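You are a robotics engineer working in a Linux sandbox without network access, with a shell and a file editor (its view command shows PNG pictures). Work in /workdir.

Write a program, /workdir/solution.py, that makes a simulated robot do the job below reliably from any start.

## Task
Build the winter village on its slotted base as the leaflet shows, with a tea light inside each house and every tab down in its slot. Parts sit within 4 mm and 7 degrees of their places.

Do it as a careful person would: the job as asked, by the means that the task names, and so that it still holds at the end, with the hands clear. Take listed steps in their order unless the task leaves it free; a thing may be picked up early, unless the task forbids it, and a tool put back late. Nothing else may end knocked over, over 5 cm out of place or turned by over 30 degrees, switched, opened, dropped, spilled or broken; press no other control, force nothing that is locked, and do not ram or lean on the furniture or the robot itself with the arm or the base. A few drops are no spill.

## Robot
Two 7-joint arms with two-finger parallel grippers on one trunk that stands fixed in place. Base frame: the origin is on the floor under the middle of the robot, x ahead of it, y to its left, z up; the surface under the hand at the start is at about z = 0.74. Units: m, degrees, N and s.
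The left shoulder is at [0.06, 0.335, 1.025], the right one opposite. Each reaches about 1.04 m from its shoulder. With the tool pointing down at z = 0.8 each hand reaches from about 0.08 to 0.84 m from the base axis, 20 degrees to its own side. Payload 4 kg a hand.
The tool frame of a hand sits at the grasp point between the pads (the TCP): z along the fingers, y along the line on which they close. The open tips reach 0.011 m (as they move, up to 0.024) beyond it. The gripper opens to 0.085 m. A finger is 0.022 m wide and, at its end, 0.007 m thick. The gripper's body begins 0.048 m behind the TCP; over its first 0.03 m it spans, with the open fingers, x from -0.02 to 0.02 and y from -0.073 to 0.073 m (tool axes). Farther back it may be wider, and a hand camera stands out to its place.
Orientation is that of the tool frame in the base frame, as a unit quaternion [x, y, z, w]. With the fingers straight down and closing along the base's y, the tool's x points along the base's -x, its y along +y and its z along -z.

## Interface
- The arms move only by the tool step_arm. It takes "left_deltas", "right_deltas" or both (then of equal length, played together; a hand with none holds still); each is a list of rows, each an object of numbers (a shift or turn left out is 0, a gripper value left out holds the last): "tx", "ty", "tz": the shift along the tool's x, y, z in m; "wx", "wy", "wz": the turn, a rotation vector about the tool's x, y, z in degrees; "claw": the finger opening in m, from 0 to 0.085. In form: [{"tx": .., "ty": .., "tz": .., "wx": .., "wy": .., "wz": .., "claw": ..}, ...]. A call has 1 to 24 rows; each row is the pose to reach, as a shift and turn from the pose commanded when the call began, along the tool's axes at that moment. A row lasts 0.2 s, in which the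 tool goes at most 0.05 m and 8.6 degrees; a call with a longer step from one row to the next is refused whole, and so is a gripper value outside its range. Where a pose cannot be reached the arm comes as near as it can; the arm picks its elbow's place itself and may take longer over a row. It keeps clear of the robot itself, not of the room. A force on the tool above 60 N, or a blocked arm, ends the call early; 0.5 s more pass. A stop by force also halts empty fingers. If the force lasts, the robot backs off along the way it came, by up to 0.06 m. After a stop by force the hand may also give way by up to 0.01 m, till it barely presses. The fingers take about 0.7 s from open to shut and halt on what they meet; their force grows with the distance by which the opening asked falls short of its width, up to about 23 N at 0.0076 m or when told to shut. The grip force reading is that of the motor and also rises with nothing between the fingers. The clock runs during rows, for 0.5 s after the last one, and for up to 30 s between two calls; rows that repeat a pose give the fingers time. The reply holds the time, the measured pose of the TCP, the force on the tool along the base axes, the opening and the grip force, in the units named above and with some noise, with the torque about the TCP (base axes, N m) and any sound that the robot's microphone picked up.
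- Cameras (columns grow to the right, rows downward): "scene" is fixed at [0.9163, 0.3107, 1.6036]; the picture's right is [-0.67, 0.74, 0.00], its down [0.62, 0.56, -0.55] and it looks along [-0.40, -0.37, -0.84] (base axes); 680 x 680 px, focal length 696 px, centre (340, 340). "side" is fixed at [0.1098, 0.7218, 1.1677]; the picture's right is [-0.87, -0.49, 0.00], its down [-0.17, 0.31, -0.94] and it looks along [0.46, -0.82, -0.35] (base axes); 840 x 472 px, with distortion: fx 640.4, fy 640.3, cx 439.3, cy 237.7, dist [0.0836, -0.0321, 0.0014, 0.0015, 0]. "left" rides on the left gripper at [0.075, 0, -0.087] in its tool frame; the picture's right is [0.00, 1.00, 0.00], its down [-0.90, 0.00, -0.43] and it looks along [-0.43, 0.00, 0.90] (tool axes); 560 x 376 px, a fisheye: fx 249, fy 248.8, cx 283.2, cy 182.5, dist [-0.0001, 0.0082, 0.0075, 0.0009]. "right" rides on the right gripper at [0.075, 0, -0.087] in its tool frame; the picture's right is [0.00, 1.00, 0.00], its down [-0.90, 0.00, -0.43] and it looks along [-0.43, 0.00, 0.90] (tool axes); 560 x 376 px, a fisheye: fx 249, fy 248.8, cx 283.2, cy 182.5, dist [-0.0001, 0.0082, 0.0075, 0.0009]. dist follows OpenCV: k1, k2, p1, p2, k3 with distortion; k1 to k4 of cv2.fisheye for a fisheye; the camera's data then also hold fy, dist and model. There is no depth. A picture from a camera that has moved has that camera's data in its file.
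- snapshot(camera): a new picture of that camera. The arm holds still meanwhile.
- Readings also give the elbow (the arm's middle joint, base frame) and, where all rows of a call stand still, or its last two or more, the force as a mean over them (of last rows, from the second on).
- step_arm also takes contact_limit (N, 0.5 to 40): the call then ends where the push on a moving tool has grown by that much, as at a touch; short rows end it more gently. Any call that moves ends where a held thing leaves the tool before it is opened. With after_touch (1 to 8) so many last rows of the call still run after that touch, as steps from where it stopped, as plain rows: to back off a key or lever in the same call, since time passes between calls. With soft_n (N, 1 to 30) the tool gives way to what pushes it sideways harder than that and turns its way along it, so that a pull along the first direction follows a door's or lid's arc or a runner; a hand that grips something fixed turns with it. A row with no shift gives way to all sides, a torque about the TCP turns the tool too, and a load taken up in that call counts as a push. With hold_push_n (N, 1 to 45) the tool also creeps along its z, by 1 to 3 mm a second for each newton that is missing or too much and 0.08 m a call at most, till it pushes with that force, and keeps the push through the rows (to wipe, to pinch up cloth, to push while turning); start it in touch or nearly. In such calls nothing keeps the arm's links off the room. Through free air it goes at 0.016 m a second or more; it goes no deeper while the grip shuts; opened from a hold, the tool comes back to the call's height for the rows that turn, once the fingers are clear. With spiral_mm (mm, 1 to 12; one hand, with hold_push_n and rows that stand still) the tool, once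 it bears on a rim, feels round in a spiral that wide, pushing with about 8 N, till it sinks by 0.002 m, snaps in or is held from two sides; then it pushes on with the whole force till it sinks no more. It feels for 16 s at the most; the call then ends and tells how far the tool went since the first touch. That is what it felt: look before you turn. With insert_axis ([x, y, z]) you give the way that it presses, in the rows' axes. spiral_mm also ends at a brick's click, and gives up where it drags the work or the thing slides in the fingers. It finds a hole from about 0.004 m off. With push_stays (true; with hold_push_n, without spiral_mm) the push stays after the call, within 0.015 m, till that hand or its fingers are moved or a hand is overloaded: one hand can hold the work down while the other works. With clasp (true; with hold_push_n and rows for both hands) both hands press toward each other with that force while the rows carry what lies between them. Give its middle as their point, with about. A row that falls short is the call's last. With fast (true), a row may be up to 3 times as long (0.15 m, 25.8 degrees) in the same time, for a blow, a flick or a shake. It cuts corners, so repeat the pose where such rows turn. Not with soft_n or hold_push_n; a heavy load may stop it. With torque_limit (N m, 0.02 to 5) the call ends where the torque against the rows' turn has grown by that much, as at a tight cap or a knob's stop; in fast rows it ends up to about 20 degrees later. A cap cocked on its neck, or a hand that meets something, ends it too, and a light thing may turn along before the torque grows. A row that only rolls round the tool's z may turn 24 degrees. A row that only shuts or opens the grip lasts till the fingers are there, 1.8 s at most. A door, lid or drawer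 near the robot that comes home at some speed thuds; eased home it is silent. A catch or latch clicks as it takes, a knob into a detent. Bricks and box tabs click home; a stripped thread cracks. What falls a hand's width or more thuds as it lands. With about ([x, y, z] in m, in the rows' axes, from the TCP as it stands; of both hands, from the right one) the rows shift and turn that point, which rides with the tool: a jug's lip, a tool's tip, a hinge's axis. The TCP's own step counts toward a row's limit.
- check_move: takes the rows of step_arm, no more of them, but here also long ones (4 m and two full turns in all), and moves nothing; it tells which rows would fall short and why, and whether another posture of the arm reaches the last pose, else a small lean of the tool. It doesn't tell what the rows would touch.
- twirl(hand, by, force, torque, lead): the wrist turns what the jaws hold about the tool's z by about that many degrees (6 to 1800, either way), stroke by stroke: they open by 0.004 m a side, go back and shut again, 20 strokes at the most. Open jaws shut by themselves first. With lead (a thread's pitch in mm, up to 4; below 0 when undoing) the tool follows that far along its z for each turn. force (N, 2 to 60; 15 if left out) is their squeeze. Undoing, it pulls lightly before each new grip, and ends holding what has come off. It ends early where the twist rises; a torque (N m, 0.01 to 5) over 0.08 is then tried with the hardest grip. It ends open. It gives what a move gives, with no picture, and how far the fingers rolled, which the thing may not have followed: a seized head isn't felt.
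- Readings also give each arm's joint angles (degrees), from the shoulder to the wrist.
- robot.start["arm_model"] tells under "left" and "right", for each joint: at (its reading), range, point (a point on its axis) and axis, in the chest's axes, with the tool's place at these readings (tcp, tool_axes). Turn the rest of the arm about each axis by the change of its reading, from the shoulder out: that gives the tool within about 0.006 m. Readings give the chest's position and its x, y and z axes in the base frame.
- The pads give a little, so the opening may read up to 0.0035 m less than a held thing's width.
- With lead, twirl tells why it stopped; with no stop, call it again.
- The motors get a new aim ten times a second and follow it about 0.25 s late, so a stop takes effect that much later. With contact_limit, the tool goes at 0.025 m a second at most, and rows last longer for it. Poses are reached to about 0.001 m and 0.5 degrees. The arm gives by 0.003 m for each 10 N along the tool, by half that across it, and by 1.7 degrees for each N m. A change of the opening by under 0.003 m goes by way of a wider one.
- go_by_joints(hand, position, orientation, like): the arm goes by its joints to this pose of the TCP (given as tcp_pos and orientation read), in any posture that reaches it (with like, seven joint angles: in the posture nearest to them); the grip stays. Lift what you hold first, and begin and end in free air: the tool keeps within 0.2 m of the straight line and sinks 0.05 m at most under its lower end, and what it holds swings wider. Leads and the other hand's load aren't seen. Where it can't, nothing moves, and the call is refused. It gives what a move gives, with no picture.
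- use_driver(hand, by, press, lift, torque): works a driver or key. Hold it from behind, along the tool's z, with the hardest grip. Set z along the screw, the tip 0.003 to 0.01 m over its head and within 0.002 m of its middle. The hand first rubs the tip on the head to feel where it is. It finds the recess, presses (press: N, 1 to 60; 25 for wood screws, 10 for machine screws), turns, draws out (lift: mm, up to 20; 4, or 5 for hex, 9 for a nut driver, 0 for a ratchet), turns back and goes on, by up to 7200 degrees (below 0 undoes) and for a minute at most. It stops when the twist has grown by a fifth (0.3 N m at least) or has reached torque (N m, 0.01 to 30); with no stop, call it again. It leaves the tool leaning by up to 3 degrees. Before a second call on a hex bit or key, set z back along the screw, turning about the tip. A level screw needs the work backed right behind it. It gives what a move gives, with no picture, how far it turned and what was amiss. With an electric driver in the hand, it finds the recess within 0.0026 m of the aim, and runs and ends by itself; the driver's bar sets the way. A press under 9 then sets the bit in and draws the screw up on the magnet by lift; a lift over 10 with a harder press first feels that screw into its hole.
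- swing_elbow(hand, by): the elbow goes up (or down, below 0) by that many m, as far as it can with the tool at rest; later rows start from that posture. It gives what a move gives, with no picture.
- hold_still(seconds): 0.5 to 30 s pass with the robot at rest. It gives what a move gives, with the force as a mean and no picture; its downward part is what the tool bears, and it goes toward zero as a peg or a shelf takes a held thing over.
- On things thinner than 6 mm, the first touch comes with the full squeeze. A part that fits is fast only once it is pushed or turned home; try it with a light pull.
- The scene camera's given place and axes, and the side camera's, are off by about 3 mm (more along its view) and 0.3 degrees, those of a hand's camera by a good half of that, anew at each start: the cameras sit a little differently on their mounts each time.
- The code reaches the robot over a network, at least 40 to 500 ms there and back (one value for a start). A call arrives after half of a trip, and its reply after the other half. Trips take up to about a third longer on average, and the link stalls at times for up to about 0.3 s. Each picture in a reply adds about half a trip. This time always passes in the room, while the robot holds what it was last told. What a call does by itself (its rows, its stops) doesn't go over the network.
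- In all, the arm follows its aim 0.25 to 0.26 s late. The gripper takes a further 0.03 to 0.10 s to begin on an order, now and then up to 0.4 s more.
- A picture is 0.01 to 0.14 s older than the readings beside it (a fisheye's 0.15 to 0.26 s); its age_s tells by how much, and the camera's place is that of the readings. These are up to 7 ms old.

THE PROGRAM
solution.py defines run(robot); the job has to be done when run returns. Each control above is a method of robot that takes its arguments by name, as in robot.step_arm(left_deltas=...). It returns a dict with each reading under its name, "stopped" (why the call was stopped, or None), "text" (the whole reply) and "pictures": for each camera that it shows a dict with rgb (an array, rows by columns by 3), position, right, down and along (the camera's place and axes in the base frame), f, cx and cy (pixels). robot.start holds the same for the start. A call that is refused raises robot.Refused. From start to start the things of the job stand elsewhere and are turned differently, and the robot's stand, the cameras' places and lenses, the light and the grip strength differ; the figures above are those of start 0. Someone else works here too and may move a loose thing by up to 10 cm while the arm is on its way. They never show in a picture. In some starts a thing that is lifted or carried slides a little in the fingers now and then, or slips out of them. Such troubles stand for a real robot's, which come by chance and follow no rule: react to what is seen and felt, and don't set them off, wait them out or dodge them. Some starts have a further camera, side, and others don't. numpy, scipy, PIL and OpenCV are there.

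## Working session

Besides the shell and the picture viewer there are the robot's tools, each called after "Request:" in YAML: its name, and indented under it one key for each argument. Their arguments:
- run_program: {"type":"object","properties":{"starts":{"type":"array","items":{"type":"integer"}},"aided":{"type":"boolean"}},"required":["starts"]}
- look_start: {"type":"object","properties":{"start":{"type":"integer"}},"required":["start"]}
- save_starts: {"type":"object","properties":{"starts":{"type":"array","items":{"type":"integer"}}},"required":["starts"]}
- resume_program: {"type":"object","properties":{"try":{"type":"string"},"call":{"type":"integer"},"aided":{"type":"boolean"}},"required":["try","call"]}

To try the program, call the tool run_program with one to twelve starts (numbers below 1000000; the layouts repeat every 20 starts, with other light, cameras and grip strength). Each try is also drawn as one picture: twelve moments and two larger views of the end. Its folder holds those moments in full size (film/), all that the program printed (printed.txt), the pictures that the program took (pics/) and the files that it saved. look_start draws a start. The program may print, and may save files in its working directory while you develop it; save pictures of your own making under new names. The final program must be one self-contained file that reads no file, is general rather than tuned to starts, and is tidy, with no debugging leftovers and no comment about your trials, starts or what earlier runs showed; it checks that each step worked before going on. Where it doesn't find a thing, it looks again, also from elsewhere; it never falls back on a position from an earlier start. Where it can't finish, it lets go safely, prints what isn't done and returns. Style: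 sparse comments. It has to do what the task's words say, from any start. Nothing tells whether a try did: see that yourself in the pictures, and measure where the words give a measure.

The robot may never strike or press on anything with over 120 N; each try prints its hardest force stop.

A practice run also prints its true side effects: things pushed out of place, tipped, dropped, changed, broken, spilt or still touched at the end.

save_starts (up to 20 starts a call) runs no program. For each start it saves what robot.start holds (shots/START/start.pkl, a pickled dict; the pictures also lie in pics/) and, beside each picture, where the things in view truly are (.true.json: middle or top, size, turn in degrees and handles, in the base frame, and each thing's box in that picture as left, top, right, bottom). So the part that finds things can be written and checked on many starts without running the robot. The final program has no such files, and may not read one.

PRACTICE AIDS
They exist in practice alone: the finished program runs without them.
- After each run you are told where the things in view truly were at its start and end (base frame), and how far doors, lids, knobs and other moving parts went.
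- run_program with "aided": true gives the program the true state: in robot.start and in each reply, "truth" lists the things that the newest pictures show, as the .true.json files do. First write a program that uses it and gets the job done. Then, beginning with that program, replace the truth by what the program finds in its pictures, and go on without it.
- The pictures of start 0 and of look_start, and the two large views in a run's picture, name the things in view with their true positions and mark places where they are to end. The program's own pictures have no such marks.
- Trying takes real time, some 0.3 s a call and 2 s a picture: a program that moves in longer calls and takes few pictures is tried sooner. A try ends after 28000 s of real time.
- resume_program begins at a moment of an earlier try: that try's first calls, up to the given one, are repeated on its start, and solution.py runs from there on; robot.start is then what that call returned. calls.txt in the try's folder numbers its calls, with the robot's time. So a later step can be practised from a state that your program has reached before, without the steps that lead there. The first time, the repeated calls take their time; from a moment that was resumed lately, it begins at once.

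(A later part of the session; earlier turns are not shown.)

Request:
run_program:
  starts: [0,2,4,7,8,9,10,11]
  aided: true

```text
start 0: the program ran to its end; ended at 921 s after 448 calls; force stops 0; side effects: none; picture: runs/017_start0/film.png
truly, at the start (base frame, m): blue gable wall middle [0.661, 0.21, 0.783], turned -90.0 degrees; blue side wall middle [0.601, -0.33, 0.772], turned -90.0 degrees; blue gable wall middle [0.542, -0.23, 0.783], turned -90.0 degrees; blue side wall middle [0.661, 0.31, 0.772], turned -90.0 degrees; blue chimney roof middle [0.452, -0.107, 0.771], turned 146.0 degrees; battery tea light middle [0.357, 0.192, 0.76], turned 62.0 degrees; teal gable wall middle [0.602, -0.23, 0.794], turned -90.0 degrees; teal side wall middle [0.541, 0.21, 0.781], turned -90.0 degrees; teal gable wall middle [0.662, -0.33, 0.794], turned -90.0 degrees; teal side wall middle [0.541, 0.31, 0.781], turned -90.0 degrees; teal chimney roof middle [0.457, 0.076, 0.774], turned 33.0 degrees; battery tea light middle [0.434, -0.023, 0.764], turned 153.0 degrees; tall fir foot middle [0.662, -0.23, 0.788], turned -90.0 degrees; tall fir crown middle [0.6, 0.21, 0.792], turned -90.0 degrees; short fir foot middle [0.601, 0.31, 0.778], turned -90.0 degrees; short fir crown middle [0.54, -0.33, 0.78], turned -90.0 degrees
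truly, at the end (base frame, m): blue gable wall middle [0.66, 0.21, 0.783], turned -90.0 degrees; blue side wall middle [0.599, -0.33, 0.772], turned -90.0 degrees; blue gable wall middle [0.54, -0.23, 0.783], turned -90.0 degrees; blue side wall middle [0.659, 0.31, 0.772], turned -90.0 degrees; blue chimney roof middle [0.452, -0.107, 0.771], turned 146.0 degrees; battery tea light middle [0.357, 0.192, 0.76], turned 63.0 degrees; teal gable wall middle [0.604, -0.23, 0.794], turned -90.0 degrees; teal side wall middle [0.543, 0.21, 0.781], turned -90.0 degrees; teal gable wall middle [0.664, -0.33, 0.794], turned -90.0 degrees; teal side wall middle [0.543, 0.31, 0.781], turned -90.0 degrees; teal chimney roof middle [0.457, 0.076, 0.774], turned 33.0 degrees; battery tea light middle [0.434, -0.023, 0.764], turned 153.0 degrees; tall fir foot middle [0.42, 0.155, 0.749], turned 158.0 degrees; tall fir crown middle [0.6, 0.21, 0.792], turned -90.0 degrees; short fir foot middle [0.599, 0.31, 0.778], turned -90.0 degrees; short fir crown middle [0.54, -0.33, 0.78], turned -90.0 degrees
Not in place: tea light, tea light, blue side wall, blue side wall, teal side wall, teal side wall, blue gable wall, blue gable wall, teal gable wall, teal gable wall, blue roof, teal roof, short fir foot, tall fir foot, short fir crown, tall fir crown, fence, bear.

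start 2: the program ran to its end; ended at 1056 s after 477 calls; force stops 0; side effects: none; picture: runs/017_start2/film.png
truly, at the start (base frame, m): blue gable wall middle [0.561, 0.31, 0.783], turned -90.0 degrees; blue side wall middle [0.501, -0.23, 0.772], turned -90.0 degrees; blue gable wall middle [0.441, -0.13, 0.783], turned -90.0 degrees; blue side wall middle [0.561, 0.41, 0.772], turned -90.0 degrees; blue chimney roof middle [0.313, -0.081, 0.771], turned 89.0 degrees; battery tea light middle [0.339, 0.306, 0.764], turned 164.0 degrees; teal gable wall middle [0.502, -0.13, 0.794], turned -90.0 degrees; teal side wall middle [0.441, 0.31, 0.781], turned -90.0 degrees; teal gable wall middle [0.562, -0.23, 0.794], turned -90.0 degrees; teal side wall middle [0.441, 0.41, 0.781], turned -90.0 degrees; teal chimney roof middle [0.353, 0.164, 0.774], turned -37.0 degrees; battery tea light middle [0.614, -0.004, 0.761], turned 160.0 degrees; tall fir foot middle [0.562, -0.13, 0.788], turned -90.0 degrees; tall fir crown middle [0.5, 0.31, 0.792], turned -90.0 degrees; short fir foot middle [0.501, 0.41, 0.778], turned -90.0 degrees; short fir crown middle [0.44, -0.23, 0.78], turned -90.0 degrees
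truly, at the end (base frame, m): blue gable wall middle [0.562, 0.31, 0.783], turned -90.0 degrees; blue side wall middle [0.499, -0.23, 0.772], turned -90.0 degrees; blue gable wall middle [0.44, -0.13, 0.783], turned -90.0 degrees; blue side wall middle [0.559, 0.41, 0.772], turned -90.0 degrees; blue chimney roof middle [0.313, -0.081, 0.771], turned 89.0 degrees; battery tea light middle [0.342, 0.308, 0.764], turned 165.0 degrees; teal gable wall middle [0.504, -0.13, 0.794], turned -90.0 degrees; teal side wall middle [0.443, 0.31, 0.781], turned -90.0 degrees; teal gable wall middle [0.564, -0.23, 0.794], turned -90.0 degrees; teal side wall middle [0.443, 0.41, 0.781], turned -90.0 degrees; teal chimney roof middle [0.354, 0.16, 0.774], turned -37.0 degrees; battery tea light middle [0.615, -0.004, 0.761], turned 160.0 degrees; tall fir foot middle [0.563, -0.13, 0.788], turned -90.0 degrees; tall fir crown middle [0.326, 0.253, 0.749], turned -36.0 degrees; short fir foot middle [0.5, 0.41, 0.778], turned -90.0 degrees; short fir crown middle [0.44, -0.23, 0.78], turned -90.0 degrees
Not in place: tea light, tea light, blue side wall, blue side wall, teal side wall, teal side wall, blue gable wall, blue gable wall, teal gable wall, teal gable wall, blue roof, teal roof, short fir foot, tall fir foot, short fir crown, tall fir crown, fence, bear.

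start 4: the program ran to its end; ended at 1259 s after 531 calls; force stops 0; side effects: none; picture: runs/017_start4/film.png
truly, at the start (base frame, m): blue gable wall middle [0.561, 0.26, 0.783], turned -90.0 degrees; blue side wall middle [0.501, -0.28, 0.772], turned -90.0 degrees; blue gable wall middle [0.442, -0.18, 0.783], turned -90.0 degrees; blue side wall middle [0.561, 0.36, 0.772], turned -90.0 degrees; blue chimney roof middle [0.319, -0.262, 0.771], turned 32.0 degrees; battery tea light middle [0.304, 0.316, 0.764], turned -96.0 degrees; teal gable wall middle [0.502, -0.18, 0.794], turned -90.0 degrees; teal side wall middle [0.441, 0.26, 0.781], turned -90.0 degrees; teal gable wall middle [0.562, -0.28, 0.794], turned -90.0 degrees; teal side wall middle [0.441, 0.36, 0.781], turned -90.0 degrees; teal chimney roof middle [0.356, 0.064, 0.774], turned 102.0 degrees; battery tea light middle [0.283, 0.082, 0.764], turned -107.0 degrees; tall fir foot middle [0.562, -0.18, 0.788], turned -90.0 degrees; tall fir crown middle [0.5, 0.26, 0.792], turned -90.0 degrees; short fir foot middle [0.501, 0.36, 0.778], turned -90.0 degrees; short fir crown middle [0.44, -0.28, 0.78], turned -90.0 degrees
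truly, at the end (base frame, m): blue gable wall middle [0.559, 0.26, 0.783], turned -90.0 degrees; blue side wall middle [0.5, -0.28, 0.772], turned -90.0 degrees; blue gable wall middle [0.439, -0.18, 0.783], turned -90.0 degrees; blue side wall middle [0.558, 0.36, 0.772], turned -90.0 degrees; blue chimney roof middle [0.319, -0.262, 0.771], turned 32.0 degrees; battery tea light middle [0.304, 0.316, 0.764], turned -96.0 degrees; teal gable wall middle [0.504, -0.18, 0.794], turned -90.0 degrees; teal side wall middle [0.443, 0.26, 0.781], turned -90.0 degrees; teal gable wall middle [0.564, -0.28, 0.794], turned -90.0 degrees; teal side wall middle [0.443, 0.36, 0.781], turned -90.0 degrees; teal chimney roof middle [0.356, 0.064, 0.774], turned 102.0 degrees; battery tea light middle [0.283, 0.082, 0.764], turned -107.0 degrees; tall fir foot middle [0.564, -0.18, 0.788], turned -90.0 degrees; tall fir crown middle [0.5, 0.26, 0.792], turned -90.0 degrees; short fir foot middle [0.338, 0.166, 0.749], turned -17.0 degrees; short fir crown middle [0.44, -0.28, 0.78], turned -90.0 degrees
Not in place: tea light, tea light, blue side wall, blue side wall, teal side wall, teal side wall, blue gable wall, blue gable wall, teal gable wall, teal gable wall, blue roof, teal roof, short fir foot, tall fir foot, short fir crown, tall fir crown, fence, bear.

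start 7: the program ran to its end; ended at 848 s after 403 calls; force stops 0; side effects: none; picture: runs/017_start7/film.png
truly, at the start (base frame, m): blue gable wall middle [0.561, 0.16, 0.783], turned -90.0 degrees; blue side wall middle [0.501, -0.38, 0.772], turned -90.0 degrees; blue gable wall middle [0.441, -0.28, 0.783], turned -90.0 degrees; blue side wall middle [0.561, 0.26, 0.772], turned -90.0 degrees; blue chimney roof middle [0.293, -0.282, 0.767], turned 8.0 degrees; battery tea light middle [0.37, -0.125, 0.764], turned -116.0 degrees; teal gable wall middle [0.502, -0.28, 0.794], turned -90.0 degrees; teal side wall middle [0.441, 0.16, 0.781], turned -90.0 degrees; teal gable wall middle [0.562, -0.38, 0.794], turned -90.0 degrees; teal side wall middle [0.441, 0.26, 0.781], turned -90.0 degrees; teal chimney roof middle [0.327, 0.053, 0.774], turned 93.0 degrees; battery tea light middle [0.307, 0.175, 0.764], turned 77.0 degrees; tall fir foot middle [0.562, -0.28, 0.788], turned -90.0 degrees; tall fir crown middle [0.5, 0.16, 0.792], turned -90.0 degrees; short fir foot middle [0.501, 0.26, 0.778], turned -90.0 degrees; short fir crown middle [0.44, -0.38, 0.78], turned -90.0 degrees
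truly, at the end (base frame, m): blue gable wall middle [0.56, 0.16, 0.783], turned -90.0 degrees; blue side wall middle [0.501, -0.38, 0.772], turned -90.0 degrees; blue gable wall middle [0.442, -0.28, 0.783], turned -90.0 degrees; blue side wall middle [0.561, 0.26, 0.772], turned -90.0 degrees; blue chimney roof middle [0.293, -0.282, 0.767], turned 8.0 degrees; battery tea light middle [0.37, -0.125, 0.764], turned -116.0 degrees; teal gable wall middle [0.504, -0.28, 0.794], turned -90.0 degrees; teal side wall middle [0.443, 0.16, 0.781], turned -90.0 degrees; teal gable wall middle [0.564, -0.38, 0.794], turned -90.0 degrees; teal side wall middle [0.443, 0.26, 0.781], turned -90.0 degrees; teal chimney roof middle [0.327, 0.053, 0.774], turned 93.0 degrees; battery tea light middle [0.307, 0.175, 0.764], turned 77.0 degrees; tall fir foot middle [0.563, -0.28, 0.788], turned -90.0 degrees; tall fir crown middle [0.5, 0.16, 0.792], turned -90.0 degrees; short fir foot middle [0.5, 0.26, 0.778], turned -90.0 degrees; short fir crown middle [0.346, -0.048, 0.749], turned -147.0 degrees
Not in place: tea light, tea light, blue side wall, blue side wall, teal side wall, teal side wall, blue gable wall, blue gable wall, teal gable wall, teal gable wall, blue roof, teal roof, short fir foot, tall fir foot, short fir crown, tall fir crown, fence, bear.

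start 8: the program ran to its end; ended at 786 s after 405 calls; force stops 0; side effects: none; picture: runs/017_start8/film.png
truly, at the start (base frame, m): blue gable wall middle [0.561, 0.16, 0.783], turned -90.0 degrees; blue side wall middle [0.501, -0.38, 0.772], turned -90.0 degrees; blue gable wall middle [0.442, -0.28, 0.783], turned -90.0 degrees; blue side wall middle [0.561, 0.26, 0.772], turned -90.0 degrees; blue chimney roof middle [0.383, -0.373, 0.771], turned -83.0 degrees; battery tea light middle [0.286, 0.087, 0.764], turned 3.0 degrees; teal gable wall middle [0.502, -0.28, 0.794], turned -90.0 degrees; teal side wall middle [0.441, 0.16, 0.781], turned -90.0 degrees; teal gable wall middle [0.562, -0.38, 0.794], turned -90.0 degrees; teal side wall middle [0.441, 0.26, 0.781], turned -90.0 degrees; teal chimney roof middle [0.293, -0.179, 0.774], turned 36.0 degrees; battery tea light middle [0.281, 0.17, 0.764], turned 48.0 degrees; tall fir foot middle [0.562, -0.28, 0.788], turned -90.0 degrees; tall fir crown middle [0.5, 0.16, 0.792], turned -90.0 degrees; short fir foot middle [0.501, 0.26, 0.778], turned -90.0 degrees; short fir crown middle [0.44, -0.38, 0.78], turned -90.0 degrees
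truly, at the end (base frame, m): blue gable wall middle [0.56, 0.16, 0.783], turned -90.0 degrees; blue side wall middle [0.5, -0.38, 0.772], turned -90.0 degrees; blue gable wall middle [0.44, -0.28, 0.783], turned -90.0 degrees; blue side wall middle [0.561, 0.26, 0.772], turned -90.0 degrees; blue chimney roof middle [0.383, -0.373, 0.771], turned -83.0 degrees; battery tea light middle [0.286, 0.087, 0.764], turned 3.0 degrees; teal gable wall middle [0.504, -0.28, 0.794], turned -90.0 degrees; teal side wall middle [0.443, 0.16, 0.781], turned -90.0 degrees; teal gable wall middle [0.564, -0.38, 0.794], turned -90.0 degrees; teal side wall middle [0.443, 0.26, 0.781], turned -90.0 degrees; teal chimney roof middle [0.293, -0.179, 0.774], turned 36.0 degrees; battery tea light middle [0.281, 0.17, 0.764], turned 48.0 degrees; tall fir foot middle [0.564, -0.28, 0.788], turned -90.0 degrees; tall fir crown middle [0.354, 0.078, 0.749], turned 98.0 degrees; short fir foot middle [0.332, -0.104, 0.749], turned -27.0 degrees; short fir crown middle [0.44, -0.38, 0.78], turned -90.0 degrees
Not in place: tea light, tea light, blue side wall, blue side wall, teal side wall, teal side wall, blue gable wall, blue gable wall, teal gable wall, teal gable wall, blue roof, teal roof, short fir foot, tall fir foot, short fir crown, tall fir crown, fence, bear.

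start 9: the program ran to its end; ended at 993 s after 502 calls; force stops 1, the hardest at 60 N; side effects: none; picture: runs/017_start9/film.png
truly, at the start (base frame, m): blue gable wall middle [0.561, 0.26, 0.783], turned -90.0 degrees; blue side wall middle [0.501, -0.28, 0.772], turned -90.0 degrees; blue gable wall middle [0.442, -0.18, 0.783], turned -90.0 degrees; blue side wall middle [0.561, 0.36, 0.772], turned -90.0 degrees; blue chimney roof middle [0.297, -0.208, 0.771], turned 56.0 degrees; battery tea light middle [0.258, -0.064, 0.76], turned 84.0 degrees; teal gable wall middle [0.502, -0.18, 0.794], turned -90.0 degrees; teal side wall middle [0.441, 0.26, 0.781], turned -90.0 degrees; teal gable wall middle [0.562, -0.28, 0.794], turned -90.0 degrees; teal side wall middle [0.441, 0.36, 0.781], turned -90.0 degrees; teal chimney roof middle [0.281, 0.167, 0.77], turned -31.0 degrees; battery tea light middle [0.303, 0.257, 0.764], turned 60.0 degrees; tall fir foot middle [0.562, -0.18, 0.788], turned -90.0 degrees; tall fir crown middle [0.5, 0.26, 0.792], turned -90.0 degrees; short fir foot middle [0.501, 0.36, 0.778], turned -90.0 degrees; short fir crown middle [0.44, -0.28, 0.78], turned -90.0 degrees
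truly, at the end (base frame, m): blue gable wall middle [0.563, 0.26, 0.783], turned -90.0 degrees; blue side wall middle [0.5, -0.28, 0.772], turned -90.0 degrees; blue gable wall middle [0.443, -0.18, 0.783], turned -90.0 degrees; blue side wall middle [0.56, 0.36, 0.772], turned -90.0 degrees; blue chimney roof middle [0.297, -0.208, 0.771], turned 56.0 degrees; battery tea light middle [0.258, -0.064, 0.76], turned 84.0 degrees; teal gable wall middle [0.504, -0.18, 0.794], turned -90.0 degrees; teal side wall middle [0.443, 0.26, 0.781], turned -90.0 degrees; teal gable wall middle [0.564, -0.28, 0.794], turned -90.0 degrees; teal side wall middle [0.443, 0.36, 0.781], turned -90.0 degrees; teal chimney roof middle [0.281, 0.167, 0.77], turned -31.0 degrees; battery tea light middle [0.303, 0.257, 0.764], turned 60.0 degrees; tall fir foot middle [0.564, -0.18, 0.788], turned -90.0 degrees; tall fir crown middle [0.352, -0.037, 0.749], turned 8.0 degrees; short fir foot middle [0.5, 0.36, 0.778], turned -90.0 degrees; short fir crown middle [0.44, -0.28, 0.78], turned -90.0 degrees
Not in place: tea light, tea light, blue side wall, blue side wall, teal side wall, teal side wall, blue gable wall, blue gable wall, teal gable wall, teal gable wall, blue roof, teal roof, short fir foot, tall fir foot, short fir crown, tall fir crown, fence, bear.

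start 10: the program ran to its end; ended at 232 s after 102 calls; force stops 0; side effects: none; picture: runs/017_start10/film.png
truly, at the start (base frame, m): blue gable wall middle [0.511, 0.21, 0.783], turned -90.0 degrees; blue side wall middle [0.451, -0.33, 0.772], turned -90.0 degrees; blue gable wall middle [0.392, -0.23, 0.783], turned -90.0 degrees; blue side wall middle [0.511, 0.31, 0.772], turned -90.0 degrees; blue chimney roof middle [0.243, -0.207, 0.771], turned -135.0 degrees; battery tea light middle [0.306, -0.309, 0.764], turned 46.0 degrees; teal gable wall middle [0.452, -0.23, 0.794], turned -90.0 degrees; teal side wall middle [0.391, 0.21, 0.781], turned -90.0 degrees; teal gable wall middle [0.512, -0.33, 0.794], turned -90.0 degrees; teal side wall middle [0.391, 0.31, 0.781], turned -90.0 degrees; teal chimney roof middle [0.26, 0.227, 0.774], turned 32.0 degrees; battery tea light middle [0.279, 0.311, 0.764], turned 88.0 degrees; tall fir foot middle [0.512, -0.23, 0.788], turned -90.0 degrees; tall fir crown middle [0.45, 0.21, 0.792], turned -90.0 degrees; short fir foot middle [0.451, 0.31, 0.778], turned -90.0 degrees; short fir crown middle [0.39, -0.33, 0.78], turned -90.0 degrees
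truly, at the end (base frame, m): blue gable wall middle [0.511, 0.21, 0.783], turned -90.0 degrees; blue side wall middle [0.451, -0.33, 0.772], turned -90.0 degrees; blue gable wall middle [0.392, -0.23, 0.783], turned -90.0 degrees; blue side wall middle [0.511, 0.31, 0.772], turned -90.0 degrees; blue chimney roof middle [0.243, -0.207, 0.771], turned -135.0 degrees; battery tea light middle [0.306, -0.309, 0.764], turned 46.0 degrees; teal gable wall middle [0.452, -0.23, 0.794], turned -90.0 degrees; teal side wall middle [0.391, 0.21, 0.781], turned -90.0 degrees; teal gable wall middle [0.512, -0.33, 0.794], turned -90.0 degrees; teal side wall middle [0.391, 0.31, 0.781], turned -90.0 degrees; teal chimney roof middle [0.26, 0.227, 0.774], turned 32.0 degrees; battery tea light middle [0.279, 0.311, 0.764], turned 88.0 degrees; tall fir foot middle [0.217, -0.133, 0.748], turned 102.0 degrees; tall fir crown middle [0.45, 0.21, 0.792], turned -90.0 degrees; short fir foot middle [0.451, 0.31, 0.778], turned -90.0 degrees; short fir crown middle [0.285, -0.058, 0.749], turned -179.0 degrees
Not in place: tea light, tea light, blue side wall, blue side wall, teal side wall, teal side wall, blue gable wall, blue gable wall, teal gable wall, teal gable wall, blue roof, teal roof, short fir foot, tall fir foot, short fir crown, tall fir crown, fence, bear.

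start 11: the program ran to its end; ended at 230 s after 95 calls; force stops 0; side effects: none; picture: runs/017_start11/film.png
truly, at the start (base frame, m): blue gable wall middle [0.511, 0.26, 0.783], turned -90.0 degrees; blue side wall middle [0.451, -0.28, 0.772], turned -90.0 degrees; blue gable wall middle [0.392, -0.18, 0.783], turned -90.0 degrees; blue side wall middle [0.511, 0.36, 0.772], turned -90.0 degrees; blue chimney roof middle [0.267, -0.169, 0.771], turned -140.0 degrees; battery tea light middle [0.233, 0.249, 0.764], turned 103.0 degrees; teal gable wall middle [0.452, -0.18, 0.794], turned -90.0 degrees; teal side wall middle [0.391, 0.26, 0.781], turned -90.0 degrees; teal gable wall middle [0.512, -0.28, 0.794], turned -90.0 degrees; teal side wall middle [0.391, 0.36, 0.781], turned -90.0 degrees; teal chimney roof middle [0.325, 0.409, 0.77], turned 76.0 degrees; battery tea light middle [0.212, 0.022, 0.761], turned 121.0 degrees; tall fir foot middle [0.512, -0.18, 0.788], turned -90.0 degrees; tall fir crown middle [0.45, 0.26, 0.792], turned -90.0 degrees; short fir foot middle [0.451, 0.36, 0.778], turned -90.0 degrees; short fir crown middle [0.39, -0.28, 0.78], turned -90.0 degrees
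truly, at the end (base frame, m): blue gable wall middle [0.511, 0.26, 0.783], turned -90.0 degrees; blue side wall middle [0.451, -0.28, 0.772], turned -90.0 degrees; blue gable wall middle [0.392, -0.18, 0.783], turned -90.0 degrees; blue side wall middle [0.511, 0.36, 0.772], turned -90.0 degrees; blue chimney roof middle [0.267, -0.169, 0.771], turned -140.0 degrees; battery tea light middle [0.233, 0.249, 0.764], turned 103.0 degrees; teal gable wall middle [0.452, -0.18, 0.794], turned -90.0 degrees; teal side wall middle [0.391, 0.26, 0.781], turned -90.0 degrees; teal gable wall middle [0.512, -0.28, 0.794], turned -90.0 degrees; teal side wall middle [0.391, 0.36, 0.781], turned -90.0 degrees; teal chimney roof middle [0.325, 0.409, 0.77], turned 76.0 degrees; battery tea light middle [0.212, 0.022, 0.761], turned 121.0 degrees; tall fir foot middle [0.512, -0.18, 0.788], turned -90.0 degrees; tall fir crown middle [0.299, 0.162, 0.749], turned -28.0 degrees; short fir foot middle [0.282, 0.083, 0.749], turned -10.0 degrees; short fir crown middle [0.39, -0.28, 0.78], turned -90.0 degrees
Not in place: tea light, tea light, blue side wall, blue side wall, teal side wall, teal side wall, blue gable wall, blue gable wall, teal gable wall, teal gable wall, blue roof, teal roof, short fir foot, tall fir foot, short fir crown, tall fir crown, fence, bear.
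```

```bash
cd /workdir; ls runs | tail -20; cat lg; wc -l src/*; cat src/x_flat.py
```

```text
015_start55
015_start56
016_start60
016_start61
016_start62
016_start63
016_start64
016_start65
016_start66
016_start67
016_start68
016_start69
017_start0
017_start10
017_start11
017_start2
017_start4
017_start7
017_start8
017_start9
#!/bin/sh
grep -E "${2:-.}" runs/$1/log.txt | cut -c1-${4:-170} | head -${3:-40}
  414 src/a_geom.py
  271 src/b_vision.py
  266 src/c_arm.py
  362 src/d_bench.py
  313 src/e_job.py
    1 src/x_drop.py
   57 src/x_flat.py
    1 src/x_run.py
   27 src/x_test.py
  102 src/z_debug.py
 1814 total
_DROP = 0; _SEED = 0
def _build(self):
    rng = _T['rng']
    self.take_stock()
    kinds = {k.name: k for k, _ in self.steps}; places = {k.name: p for k, p in self.steps}
    names = ['short fir foot', 'tall fir foot', 'short fir crown', 'tall fir crown', 'bear', 'fence']
    for name in rng.permutation(names)[:2]:
        kind = kinds[name]
        try:
            self.fetch(kind, places[name]); hand = self.holder; part = hand.part
            taken = apply(inverse(self.mat.pose), np.vstack([b.skin for b in self.bodies(part)])); taken = taken[taken[:, 2] > -0.016, :2]
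            spot = max(product((-0.15, -0.14, -0.13), np.arange(-.16, .17, .01)), key=lambda s: length(taken - s).min())
            self.go(hand, self.raised(hand, self.over_mat(hand, spot[0], spot[1] * hand.side, 0, 180, -45)))
            hand.move(shift(*(apply(self.mat.pose, [*spot, 0]) - part.centre)[:2], 0.752 - part.skin[:, 2].min()) @ hand.aim); self.let_go(hand)
        except Trouble as e:
            log('SETUP', e); self.recover(); continue
        for trial in range(11):
            try:
                if part in self.parts: self.forget(part)
                area = Body(Shape(6).paint(circle(50), 0, 1, WHITE), shift(*self.last_seen[kind][:2], 0.75))
                views = self.look_at(hand, area, 2)
                S = self.sightings([kind], views, Part(kind, shift(*area.pose[:3, 3]) @ turn(x=90) @ shift(*-kind.middle)))
                if not S or S[0].score < .55: log('LOST', name); continue
                part = S[0]; self.parts.append(part); tr = _truth(part); pl = Planner(self, part, places[name])
                G = [g for h, g in cheapest(pl.offers(other_grips(kind))) if h is hand]
                seen = {}
                for g in G[:400]:
                    w = round(g.width * 1e3)
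                    if w not in seen and len(seen) < 5 and pl.room_for(part.pose, g): seen[w] = g
                if not seen: log('NOGRIP', name); break
                grip = list(seen.values())[rng.integers(len(seen))]; var = rng.choice(list('ABC'))
                tool = part.pose @ grip.pose
                self.go(hand, tool @ shift(z=-APPROACH), grip.width + 0.009)
                hand.settle(tool @ shift(z=-APPROACH), (APPROACH + 0.024) * UP, 0.0008)
                if hand.feel((APPROACH - 0.002) * tool[:3, 2], 5, 0.004): raise Trouble('met')
                t = hand.feel(0.009 * tool[:3, 2], 2.5, 0.001); z0 = apply(hand.pose, tip_reach(hand.opening) * UP)[2] * 1e3
                off = _d(tool, hand.pose); W = grip.width; O = []
                for claw in {'A': [0], 'B': [W + .002, W - .004], 'C': [W + .002, W - .004, W - .009]}[var]:
                    hand.play([hand.aim] * 2, claw=claw); O.append((round(hand.opening * 1e3, 1), hand.force[2], hand.readings[hand.name + '_gripper_force']))
                self.look(hand); start = hand.aim; res = 'close'
                if hand.opening > W - .003:
                    res = 'lift'
                    try:
                        hand.move(shift(z=0.015) @ start, step=0.008, rest=3)
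                        up = self.raised(hand, shift(z=0.12) @ start); x, y, z, yaw, *_ = hand.state(up)
                        hand.move(up, rest=3); res = 'swing'
                        hand.move(tool_pose(x + .05, y, z + .06, yaw, -50 * hand.side), up, rest=3)
                        f = hand.readings[hand.name + '_gripper_force']; O.append((round(hand.opening * 1e3, 1), f))
                        if hand.opening > W - .003: res = 'ok'
                    except Trouble as e: pass
                    back = shift(*(apply(self.mat.pose, [*spot, 0]) - part.centre)[:2], 0.006) @ start @ turn(z=rng.uniform(-30, 30))
                    hand.move(shift(z=0.1) @ back, back, rest=2)
                log('TEST', name.replace(' ', '_'), var, res, 'w %.1f c %.1f' % (W * 1e3, grip.cost), 'n', self.robot.n, 'tilt %.0f' % angle_between(tool[:3, 2], -UP), 'tip %.1f' % z0, t, off[:3], O, tr)
                self.let_go(hand)
            except Trouble as e:
                log('ERR', e); self.let_go(hand)
Builder.build = _build
```

```bash
cd /workdir; cat src/a_geom.py
```

```text
"""Builds the winter village on its slotted base, in the order of the leaflet."""
from contextlib import contextmanager, suppress
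from functools import lru_cache
from itertools import islice, product

import cv2
import numpy as np
from scipy.ndimage import maximum_filter, uniform_filter
from scipy.optimize import linear_sum_assignment
from scipy.spatial.transform import Rotation

MM = 0.001
UP = np.array([0.0, 0.0, 1.0])
TABLE_TOP = 0.74
RANDOM = np.random.default_rng(0)


class Trouble(Exception):
    """A step did not work out."""


# ---------------------------------------------------------------- poses and shapes

def shift(x=0.0, y=0.0, z=0.0):
    pose = np.eye(4)
    pose[:3, 3] = x, y, z
    return pose


def turn(x=0.0, y=0.0, z=0.0):
    pose = np.eye(4)
    pose[:3, :3] = Rotation.from_rotvec([x, y, z], degrees=True).as_matrix()
    return pose


def twist(steps):
    """Poses from rows of three shifts (mm) and a rotation vector (degrees)."""
    steps = np.array(steps, float)
    poses = np.tile(np.eye(4), steps.shape[:-1] + (1, 1))
    poses[..., :3, :3] = Rotation.from_rotvec(steps[..., 3:], degrees=True).as_matrix()
    poses[..., :3, 3] = steps[..., :3] * MM
    return poses


def placed_at(pose, position):
    pose = pose.copy()
    pose[:3, 3] = position
    return pose


def inverse(pose):
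    return np.linalg.inv(pose)


def apply(pose, points):
    return np.asarray(points) @ pose[:3, :3].T + pose[:3, 3]


def length(vectors):
    return np.sqrt(np.einsum("...i,...i", vectors, vectors))


def unit(vectors):
    return vectors / (length(vectors)[..., None] + 1e-12)


def rotvec(pose):
    return Rotation.from_matrix(pose[:3, :3]).as_rotvec(degrees=True)


def angle_between(a, b):
    return np.degrees(np.arccos(np.clip(np.dot(a, b), -1, 1)))


def rectangle(width, height, x=0.0, y=0.0):
    return np.array([(-1, -1), (1, -1), (1, 1), (-1, 1)]) * (width / 2, height / 2) + (x, y)


def circle(radius, x=0.0, y=0.0, corners=32):
    angles = np.arange(corners) * 2 * np.pi / corners
    return radius * np.c_[np.cos(angles), np.sin(angles)] + (x, y)


def mirrored(half):
    return np.array(half + [(-x, y) for x, y in half[::-1] if x], float)


def outline_distance(outline, points):
    """Distance of plane points from a polygon, negative inside."""
    sides = np.roll(outline, -1, 0) - outline
    dx, dy = (points[:, None, k] - outline[:, k] for k in (0, 1))
    along = np.clip((dx * sides[:, 0] + dy * sides[:, 1]) / (sides ** 2).sum(1), 0, 1)
    distance = np.hypot(dx - along * sides[:, 0], dy - along * sides[:, 1]).min(1)
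    spans = (dy < 0) != (dy < sides[:, 1])
    left = (sides[:, 0] * dy > sides[:, 1] * dx) == (sides[:, 1] > 0)
    return np.where((spans & left).sum(1) % 2, -distance, distance)


def along_outline(outline, spacing):
    """Points on an anticlockwise polygon, with their outward normals."""
    points, normals = [], []
    for a, b in zip(outline, np.roll(outline, -1, 0)):
        count = max(1, round(length(b - a) / spacing))
        points += [a + (b - a) * (k + 0.5) / count for k in range(count)]
        normals += [unit((b - a)[::-1] * (1, -1))] * count
    return np.array(points), np.array(normals)


def within_outline(outline, spacing, margin):
    low, high = outline.min(0), outline.max(0)
    counts = np.maximum(1, np.round((high - low) / spacing)).astype(int)
    grid = low + (np.array(list(np.ndindex(*counts))) + 0.5) * (high - low) / counts
    return grid[outline_distance(outline, grid) < -margin]


def lifted(points, height):
    return np.c_[points, np.full(len(points), height)]


class Shape:
    """A union of prisms, given in mm, with samples of the edges and faces a camera can see."""

    def __init__(self, spacing=2.5):
        self.spacing = spacing
        self.prisms = []
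        self.skin = self.rims = np.zeros((0, 3))
        # An edge sample: point, way into its face, that face's normal, the next face's normal.
        self.edges, self.edge_colours = np.zeros((0, 4, 3)), np.zeros(0, int)
        self.faces, self.face_colours = np.zeros((0, 2, 3)), np.zeros(0, int)

    def solid(self, outline, low, high, frame=np.eye(4)):
        self.prisms.append((inverse(frame), outline * MM, np.r_[outline.min(0), low] * MM,
                            np.r_[outline.max(0), high] * MM))
        rim = np.vstack([outline, along_outline(outline, 2 * self.spacing)[0]])
        cap = within_outline(outline, 2 * self.spacing, 0)
        levels = np.linspace(low, high, int((high - low) / (2 * self.spacing)) + 2)
        points = [lifted(rim, z) for z in levels] + [lifted(cap, low), lifted(cap, high)]
        self.skin = np.vstack([self.skin, apply(frame, np.vstack(points) * MM)])
        rim = np.vstack([outline, along_outline(outline, self.spacing / 2)[0]])
        self.rims = np.vstack([self.rims] + [apply(frame, lifted(rim, z) * MM) for z in levels])
        return self

    def add_edges(self, frame, colour, points, *directions):
        turned = [np.broadcast_to(d, points.shape) @ frame[:3, :3].T for d in directions]
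        self.edges = np.vstack([self.edges, np.stack([apply(frame, points * MM), *turned], 1)])
        self.edge_colours = np.r_[self.edge_colours, np.full(len(points), colour)]

    def add_faces(self, frame, colour, points, normal):
        normals = np.broadcast_to(normal, points.shape) @ frame[:3, :3].T
        self.faces = np.vstack([self.faces, np.stack([apply(frame, points * MM), normals], 1)])
        self.face_colours = np.r_[self.face_colours, np.full(len(points), colour)]

    def paint(self, outline, height, side, colour, frame=np.eye(4), marks=(), contrast=True):
        """A flat face with printed or cut marks; without contrast only its silhouette shows."""
        normal = side * UP
        points, out = along_outline(outline, self.spacing)
        out = lifted(out, 0)
        self.add_edges(frame, colour, lifted(points, height), -out, normal, -normal if contrast else out)
        inner = within_outline(outline, 1.8 * self.spacing, 1)
        for mark, mark_colour in marks:
            points, out = along_outline(mark, min(self.spacing, 2.5))
            self.add_edges(frame, colour, lifted(points, height), lifted(out, 0), normal, -normal)
            inner = inner[outline_distance(mark, inner) > 1]
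            if mark_colour is not None:
                self.add_faces(frame, mark_colour, lifted(within_outline(mark, 4.5, 1.9), height), normal)
        self.add_faces(frame, colour, lifted(inner, height), normal)
        return self

    def dyed(self, outline, low, high, colour, frame=np.eye(4), marks=(), contrast=False):
        """A prism of one colour all over."""
        self.solid(outline, low, high, frame)
        points, out = along_outline(outline, self.spacing)
        for height, side in ((low, -1), (high, 1)):
            self.paint(outline, height, side, colour, frame, marks, contrast)
            self.add_edges(frame, colour, lifted(points, height), -side * UP, lifted(out, 0), side * UP)
        for z in np.arange(low + 3, high - 1, 2 * self.spacing):
            self.add_faces(frame, colour, lifted(points[::2], z), lifted(out[::2], 0))
        sides = lifted(unit(np.roll(outline, -1, 0) - outline), 0)
        out = np.cross(sides, UP)
        for z in np.arange(low + 3, high - 1, self.spacing):
            self.add_edges(frame, colour, lifted(outline, z), sides, out, np.roll(out, 1, 0))
            self.add_edges(frame, colour, lifted(outline, z), -np.roll(sides, 1, 0), np.roll(out, 1, 0), out)
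        return self

    def distance(self, points, limit):
        """Signed distance of points from the shape, capped at limit."""
        result = np.full(len(points), limit)
        for frame, outline, low, high in self.prisms:
            local = apply(frame, points)
            beyond = np.maximum(low - local, local - high)
            near = beyond.max(1) < limit
            if near.any():
                gaps = np.c_[outline_distance(outline, local[near]), beyond[near, 2]]
                distance = length(np.maximum(gaps, 0)) + np.minimum(gaps.max(1), 0)
                result[near] = np.minimum(result[near], distance)
        return result

    def hides(self, eye, points):
        hidden = np.zeros(len(points), bool)
        for frame, outline, low, high in self.prisms:
            start = apply(frame, eye)
            rays = apply(frame, points) - start + 1e-12
            a, b = (low - start) / rays, (high - start) / rays
            enter, leave = np.minimum(a, b).max(1), np.minimum(np.maximum(a, b).min(1), 0.992)
            through = np.flatnonzero((0 < enter) & (enter < leave) & ~hidden)
            if len(through):
                steps = np.linspace(enter[through], leave[through], 9, axis=1)
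                samples = start + rays[through, None] * steps[..., None]
                hidden[through] = (outline_distance(outline, samples.reshape(-1, 3)) < 0).reshape(-1, 9).any(1)
        return hidden


class Body:
    def __init__(self, shape, pose=None):
        self.shape, self.pose = shape, pose

    @property
    def skin(self):
        return apply(self.pose, self.shape.skin)

    def distance(self, points, limit):
        return self.shape.distance(apply(inverse(self.pose), points), limit).min()

    def clear_of(self, others, margin):
        skin = self.skin
        low, high = skin.min(0) - 0.01 - margin, skin.max(0) + 0.01 + margin
        for other in others:
            theirs = other.skin
            if (theirs.min(0) < high).all() and (theirs.max(0) > low).all():
                if self.distance(theirs, margin) < margin or other.distance(skin, margin) < margin:
                    return False
        return True


def in_sight(eye, points, bodies):
    seen = np.ones(len(points), bool)
    for body in bodies:
        back = inverse(body.pose)
        seen[seen] = ~body.shape.hides(apply(back, eye), apply(back, points[seen]))
    return seen


# ---------------------------------------------------------------- the kit

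WHITE, TEAL, BLUE, GREEN, SAGE, BROWN, WOOD, AMBER, SLATE, DARK = range(10)
STANDING = turn(x=90)
TAB = 11
BASE_HEIGHT, MAT_HEIGHT, WELL_DEPTH = 18, 8, 4
HOUSES = {"blue": dict(colour=BLUE, at=(22, 52), wall=38, rise=22),
          "teal": dict(colour=TEAL, at=(22, -44), wall=56, rise=26)}
FIRS = {"short": dict(colour=SAGE, at=(12, 122), half=22, height=64),
        "tall": dict(colour=GREEN, at=(20, -120), half=27, height=88)}
FENCE_AT, BEAR_AT = (-46, -62), (-46, 40)
RACKS = [(x, y) for x in (-105, -45, 15, 75) for y in (-320, -220, 220, 320) if (x, abs(y)) != (-105, 320)]


class Kind:
    """A sort of part. Its frame is under its middle; z is up, and y is through a card or along a ridge."""

    def __init__(self, name, form, shape, colour, outline=None):
        self.name, self.form, self.shape, self.colour, self.outline = name, form, shape, colour, outline
        self.height = shape.skin[:, 2].max()
        self.middle = np.array([0, 0, self.height / 2])
        # How far it sinks into its place, and the turn after which it is the same.
        self.entry, self.period = TAB * MM, 180


class Part(Body):
    def __init__(self, kind, pose):
        super().__init__(kind.shape, pose)
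        self.kind, self.place, self.score = kind, None, 0.0

    @property
    def centre(self):
        return apply(self.pose, self.kind.middle)


def card(name, colour, half, marks=()):
    outline, shape = mirrored(half), Shape()
    if colour == WHITE:
        shape.dyed(outline, -1.5, 1.5, colour, STANDING, marks)
    else:
        shape.solid(outline, -1.5, 1.5, STANDING)
        for side in (-1, 1):
            shape.paint(outline, 1.5 * side, side, colour, STANDING, marks)
    return Kind(name, "card", shape, colour, outline)


def tab(width):
    return [(width / 2 - 2, 0), (width / 2, 2), (width / 2, TAB)]


def roof(name, colour, rise):
    slope = np.arctan2(rise, 28)
    under = 33.5 * np.tan(slope)
    ridge = under + 2.5 / np.cos(slope)
    profile = mirrored([(0, under), (33.5, 0), (33.5 + 2.5 * np.sin(slope), 2.5 * np.cos(slope)), (0, ridge)])
    shape = Shape(3).dyed(profile, -29, 29, WHITE, STANDING)
    shape.solid(rectangle(12, 8, 0, under - 7.5), -19, 19, STANDING)
    shape.spacing = 1.6
    shape.dyed(mirrored([(0, ridge), (7, ridge - rise / 4), (7, ridge + 17)]), -7, 7, colour, STANDING)
    kind = Kind(name, "roof", shape, WHITE)
    kind.under, kind.entry = under, 14 * MM
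    return kind


def on_base(x, y, z, yaw):
    return shift(x * MM, y * MM, z * MM) @ turn(z=yaw)


def leaflet_steps():
    """The kind of part and its place on the base, for each move of the leaflet in turn."""
    shape = Shape().dyed(circle(18), 0, 17, WHITE, contrast=True).solid(circle(0.5, corners=8), 17, 32)
    flame = lifted(circle(1, corners=8), 0)
    for z in (22, 24, 26):
        shape.add_faces(np.eye(4), AMBER, flame + z * UP, unit(flame + UP * (z - 22) / 2))
    light = Kind("tea light", "light", shape, WHITE)
    light.middle, light.entry, light.period = 9 * MM * UP, WELL_DEPTH * MM, 60
    lights, sides, gables, roofs, feet, crowns = [], [], [], [], [], []
    for name, house in HOUSES.items():
        (x, y), colour, eave = house["at"], house["colour"], TAB + house["wall"]
        floors = np.arange(28.5, eave - 10, 23)
        side = card(f"{name} side wall", colour, tab(24) + [(21.5, TAB), (21.5, eave - 1)],
                    [(rectangle(12, 14, u, z), WOOD) for u in (-10, 10) for z in floors])
        gable = card(f"{name} gable wall", colour, tab(34) + [(28, TAB), (28, eave), (0, eave + house["rise"])],
                     [(rectangle(10, 14, u, z), WOOD) for u in (-17, 17) for z in floors]
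                     + [(mirrored([(7, 12), (7, 34.5), (0, 38.5)]), None), (circle(5, 0, eave + 6.5, 12), WOOD)])
        top = roof(f"{name} roof", colour, house["rise"])
        lights.append((light, on_base(x, y, -WELL_DEPTH, 0)))
        sides += [(side, on_base(x, y + d, -TAB, 0)) for d in (-26.5, 26.5)]
        gables += [(gable, on_base(x + d, y, -TAB, 90)) for d in (23.5, -23.5)]
        roofs.append((top, on_base(x, y, house["wall"] + house["rise"] - top.under, 90)))
    for name, fir in FIRS.items():
        tiers = [(u * fir["half"], z * fir["height"]) for u, z in
                 ((1, 0), (0.62, 0.3), (0.86, 0.3), (0.42, 0.56), (0.66, 0.56), (0.25, 0.78), (0.42, 0.78), (0, 1))]
        joint, top = 0.4 * fir["height"], tiers[5][1]
        foot = tiers[:6] + [(3.4, top), (1.7, top - 4), (1.7, joint)]
        crown = card(f"{name} fir crown", fir["colour"], [(1.7, joint), (1.7, 4), (3.4, 0)] + tiers)
        feet.append((card(f"{name} fir foot", fir["colour"], tab(28) + [(u, z + TAB) for u, z in foot]),
                     on_base(*fir["at"], -TAB, 90)))
        crown.entry = top * MM
        crowns.append((crown, on_base(*fir["at"], 0, 0)))
    pickets = [(u + du, z) for u in (22, 11) for du, z in ((4, 33), (0, 38), (-4, 33), (-4, 29.5), (-7, 29.5))]
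    fence = card("fence", BROWN, tab(40) + [(26, TAB)] + pickets + [(4, 33), (0, 38)])
    head = [(11, 39), (13.3, 44), (11.8, 51), (13.5, 55), (10, 58.6), (5.5, 55.6)]
    scarf = [(rectangle(width, 5.2, u, 34.1), BLUE) for width, u in ((6.6, -10.5), (10.6, 0), (6.6, 10.5))]
    bear = card("bear", WHITE, tab(20) + [(17.3, TAB), (18, 21), (14.5, 32), (13, 37)] + head, scarf)
    figures = [(fence, on_base(*FENCE_AT, -TAB, 90)), (bear, on_base(*BEAR_AT, -TAB, 90))]
    return lights + sides + gables + roofs + feet + crowns + figures


def base_shape():
    cuts = [rectangle(3.4, 40.6, *FENCE_AT), rectangle(3.4, 20.6, *BEAR_AT)]
    cuts += [rectangle(3.4, 28.6, *fir["at"]) for fir in FIRS.values()]
    for x, y in (house["at"] for house in HOUSES.values()):
        cuts.append(circle(18.8, x, y))
        for side in (-1, 1):
            cuts += [rectangle(3.4, 34.6, x + 23.5 * side, y), rectangle(24.6, 3.4, x, y + 26.5 * side)]
    outline = rectangle(140, 300)
    return Shape(6).solid(outline, -BASE_HEIGHT, 0).paint(outline, 0, 1, WHITE, marks=[(c, None) for c in cuts])


def mat_shape():
    """The mat with its racks and the base's corner stops, in the frame of a centred base."""
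    outline, top = rectangle(330, 760, -50), -BASE_HEIGHT
    shape = Shape(12).solid(outline, top - MAT_HEIGHT, top).paint(outline, top, 1, SLATE)
    shape.spacing = 6
    for x, y in RACKS:
        shape.dyed(rectangle(15.4, 66, x, y), top, top + 9, WOOD)
    for sx, sy in product((-1, 1), repeat=2):
        shape.solid(rectangle(12, 30, 77 * sx, 148 * sy), top, top + 8)
        shape.solid(rectangle(30, 12, 68 * sx, 157 * sy), top, top + 8)
    return shape


def table_shape():
    top = -BASE_HEIGHT - MAT_HEIGHT
    return Shape(200).solid(rectangle(800, 1800, 130), top - 30, top)


def leaflet_shape():
    """The leaflet on its stand, with its frame in the middle of its foot."""
    shape = Shape(12).solid(np.array([(-5, 0), (200, 0), (158, 270)], float), -215, 215, STANDING)
    shape.paint(rectangle(150, 410, 75), 0, 1, WHITE, turn(y=-59))
    shape.add_faces(np.eye(4), WOOD, lifted(within_outline(rectangle(30, 440, -20), 12, 0), 0), UP)
    return shape


# ---------------------------------------------------------------- the gripper

CAMERA = shift(0.075, 0, -0.087) @ turn(y=-25.5) @ turn(z=90)


def tip_reach(opening):
    """How far the finger tips stand beyond the TCP."""
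    return np.sqrt(0.0575 ** 2 - (opening / 2 - 0.0057) ** 2) - 0.033


@lru_cache(maxsize=None)
def gripper_shape(opening_mm):
    tip, gap, wide = tip_reach(opening_mm * MM) / MM, opening_mm / 2, opening_mm / 85
    finger = np.array([(0, 0), (0, -38), (15, -38), (15, -9), (7.2, -5), (7.2, 0)]) + (gap, tip)
    knuckle = np.array([(0, -38), (0, -52), (33, -56), (31, -46), (15, -36)]) + (gap, tip)
    links = np.array([(gap, tip - 52), (5, -80), (66 + 6 * wide, -78 - 14 * wide),
                      (64 + 8 * wide, -60 - 22 * wide), (gap + 33, tip - 52)])
    shape = Shape(2)
    for yaw in (-90, 90):
        frame = turn(z=yaw) @ STANDING
        for outline, half, shape.spacing in ((finger, 11, 2), (knuckle, 14, 3), (links, 19.5, 4)):
            shape.solid(outline, -half, half, frame)
    shape.solid(rectangle(40, 76), -78, -62)
    shape.spacing = 7
    shape.solid(circle(46, corners=16), -310, -78)
    return shape.solid(rectangle(60, 40, 72), -125, -84).solid(rectangle(50, 96, 62), -190, -145)
```

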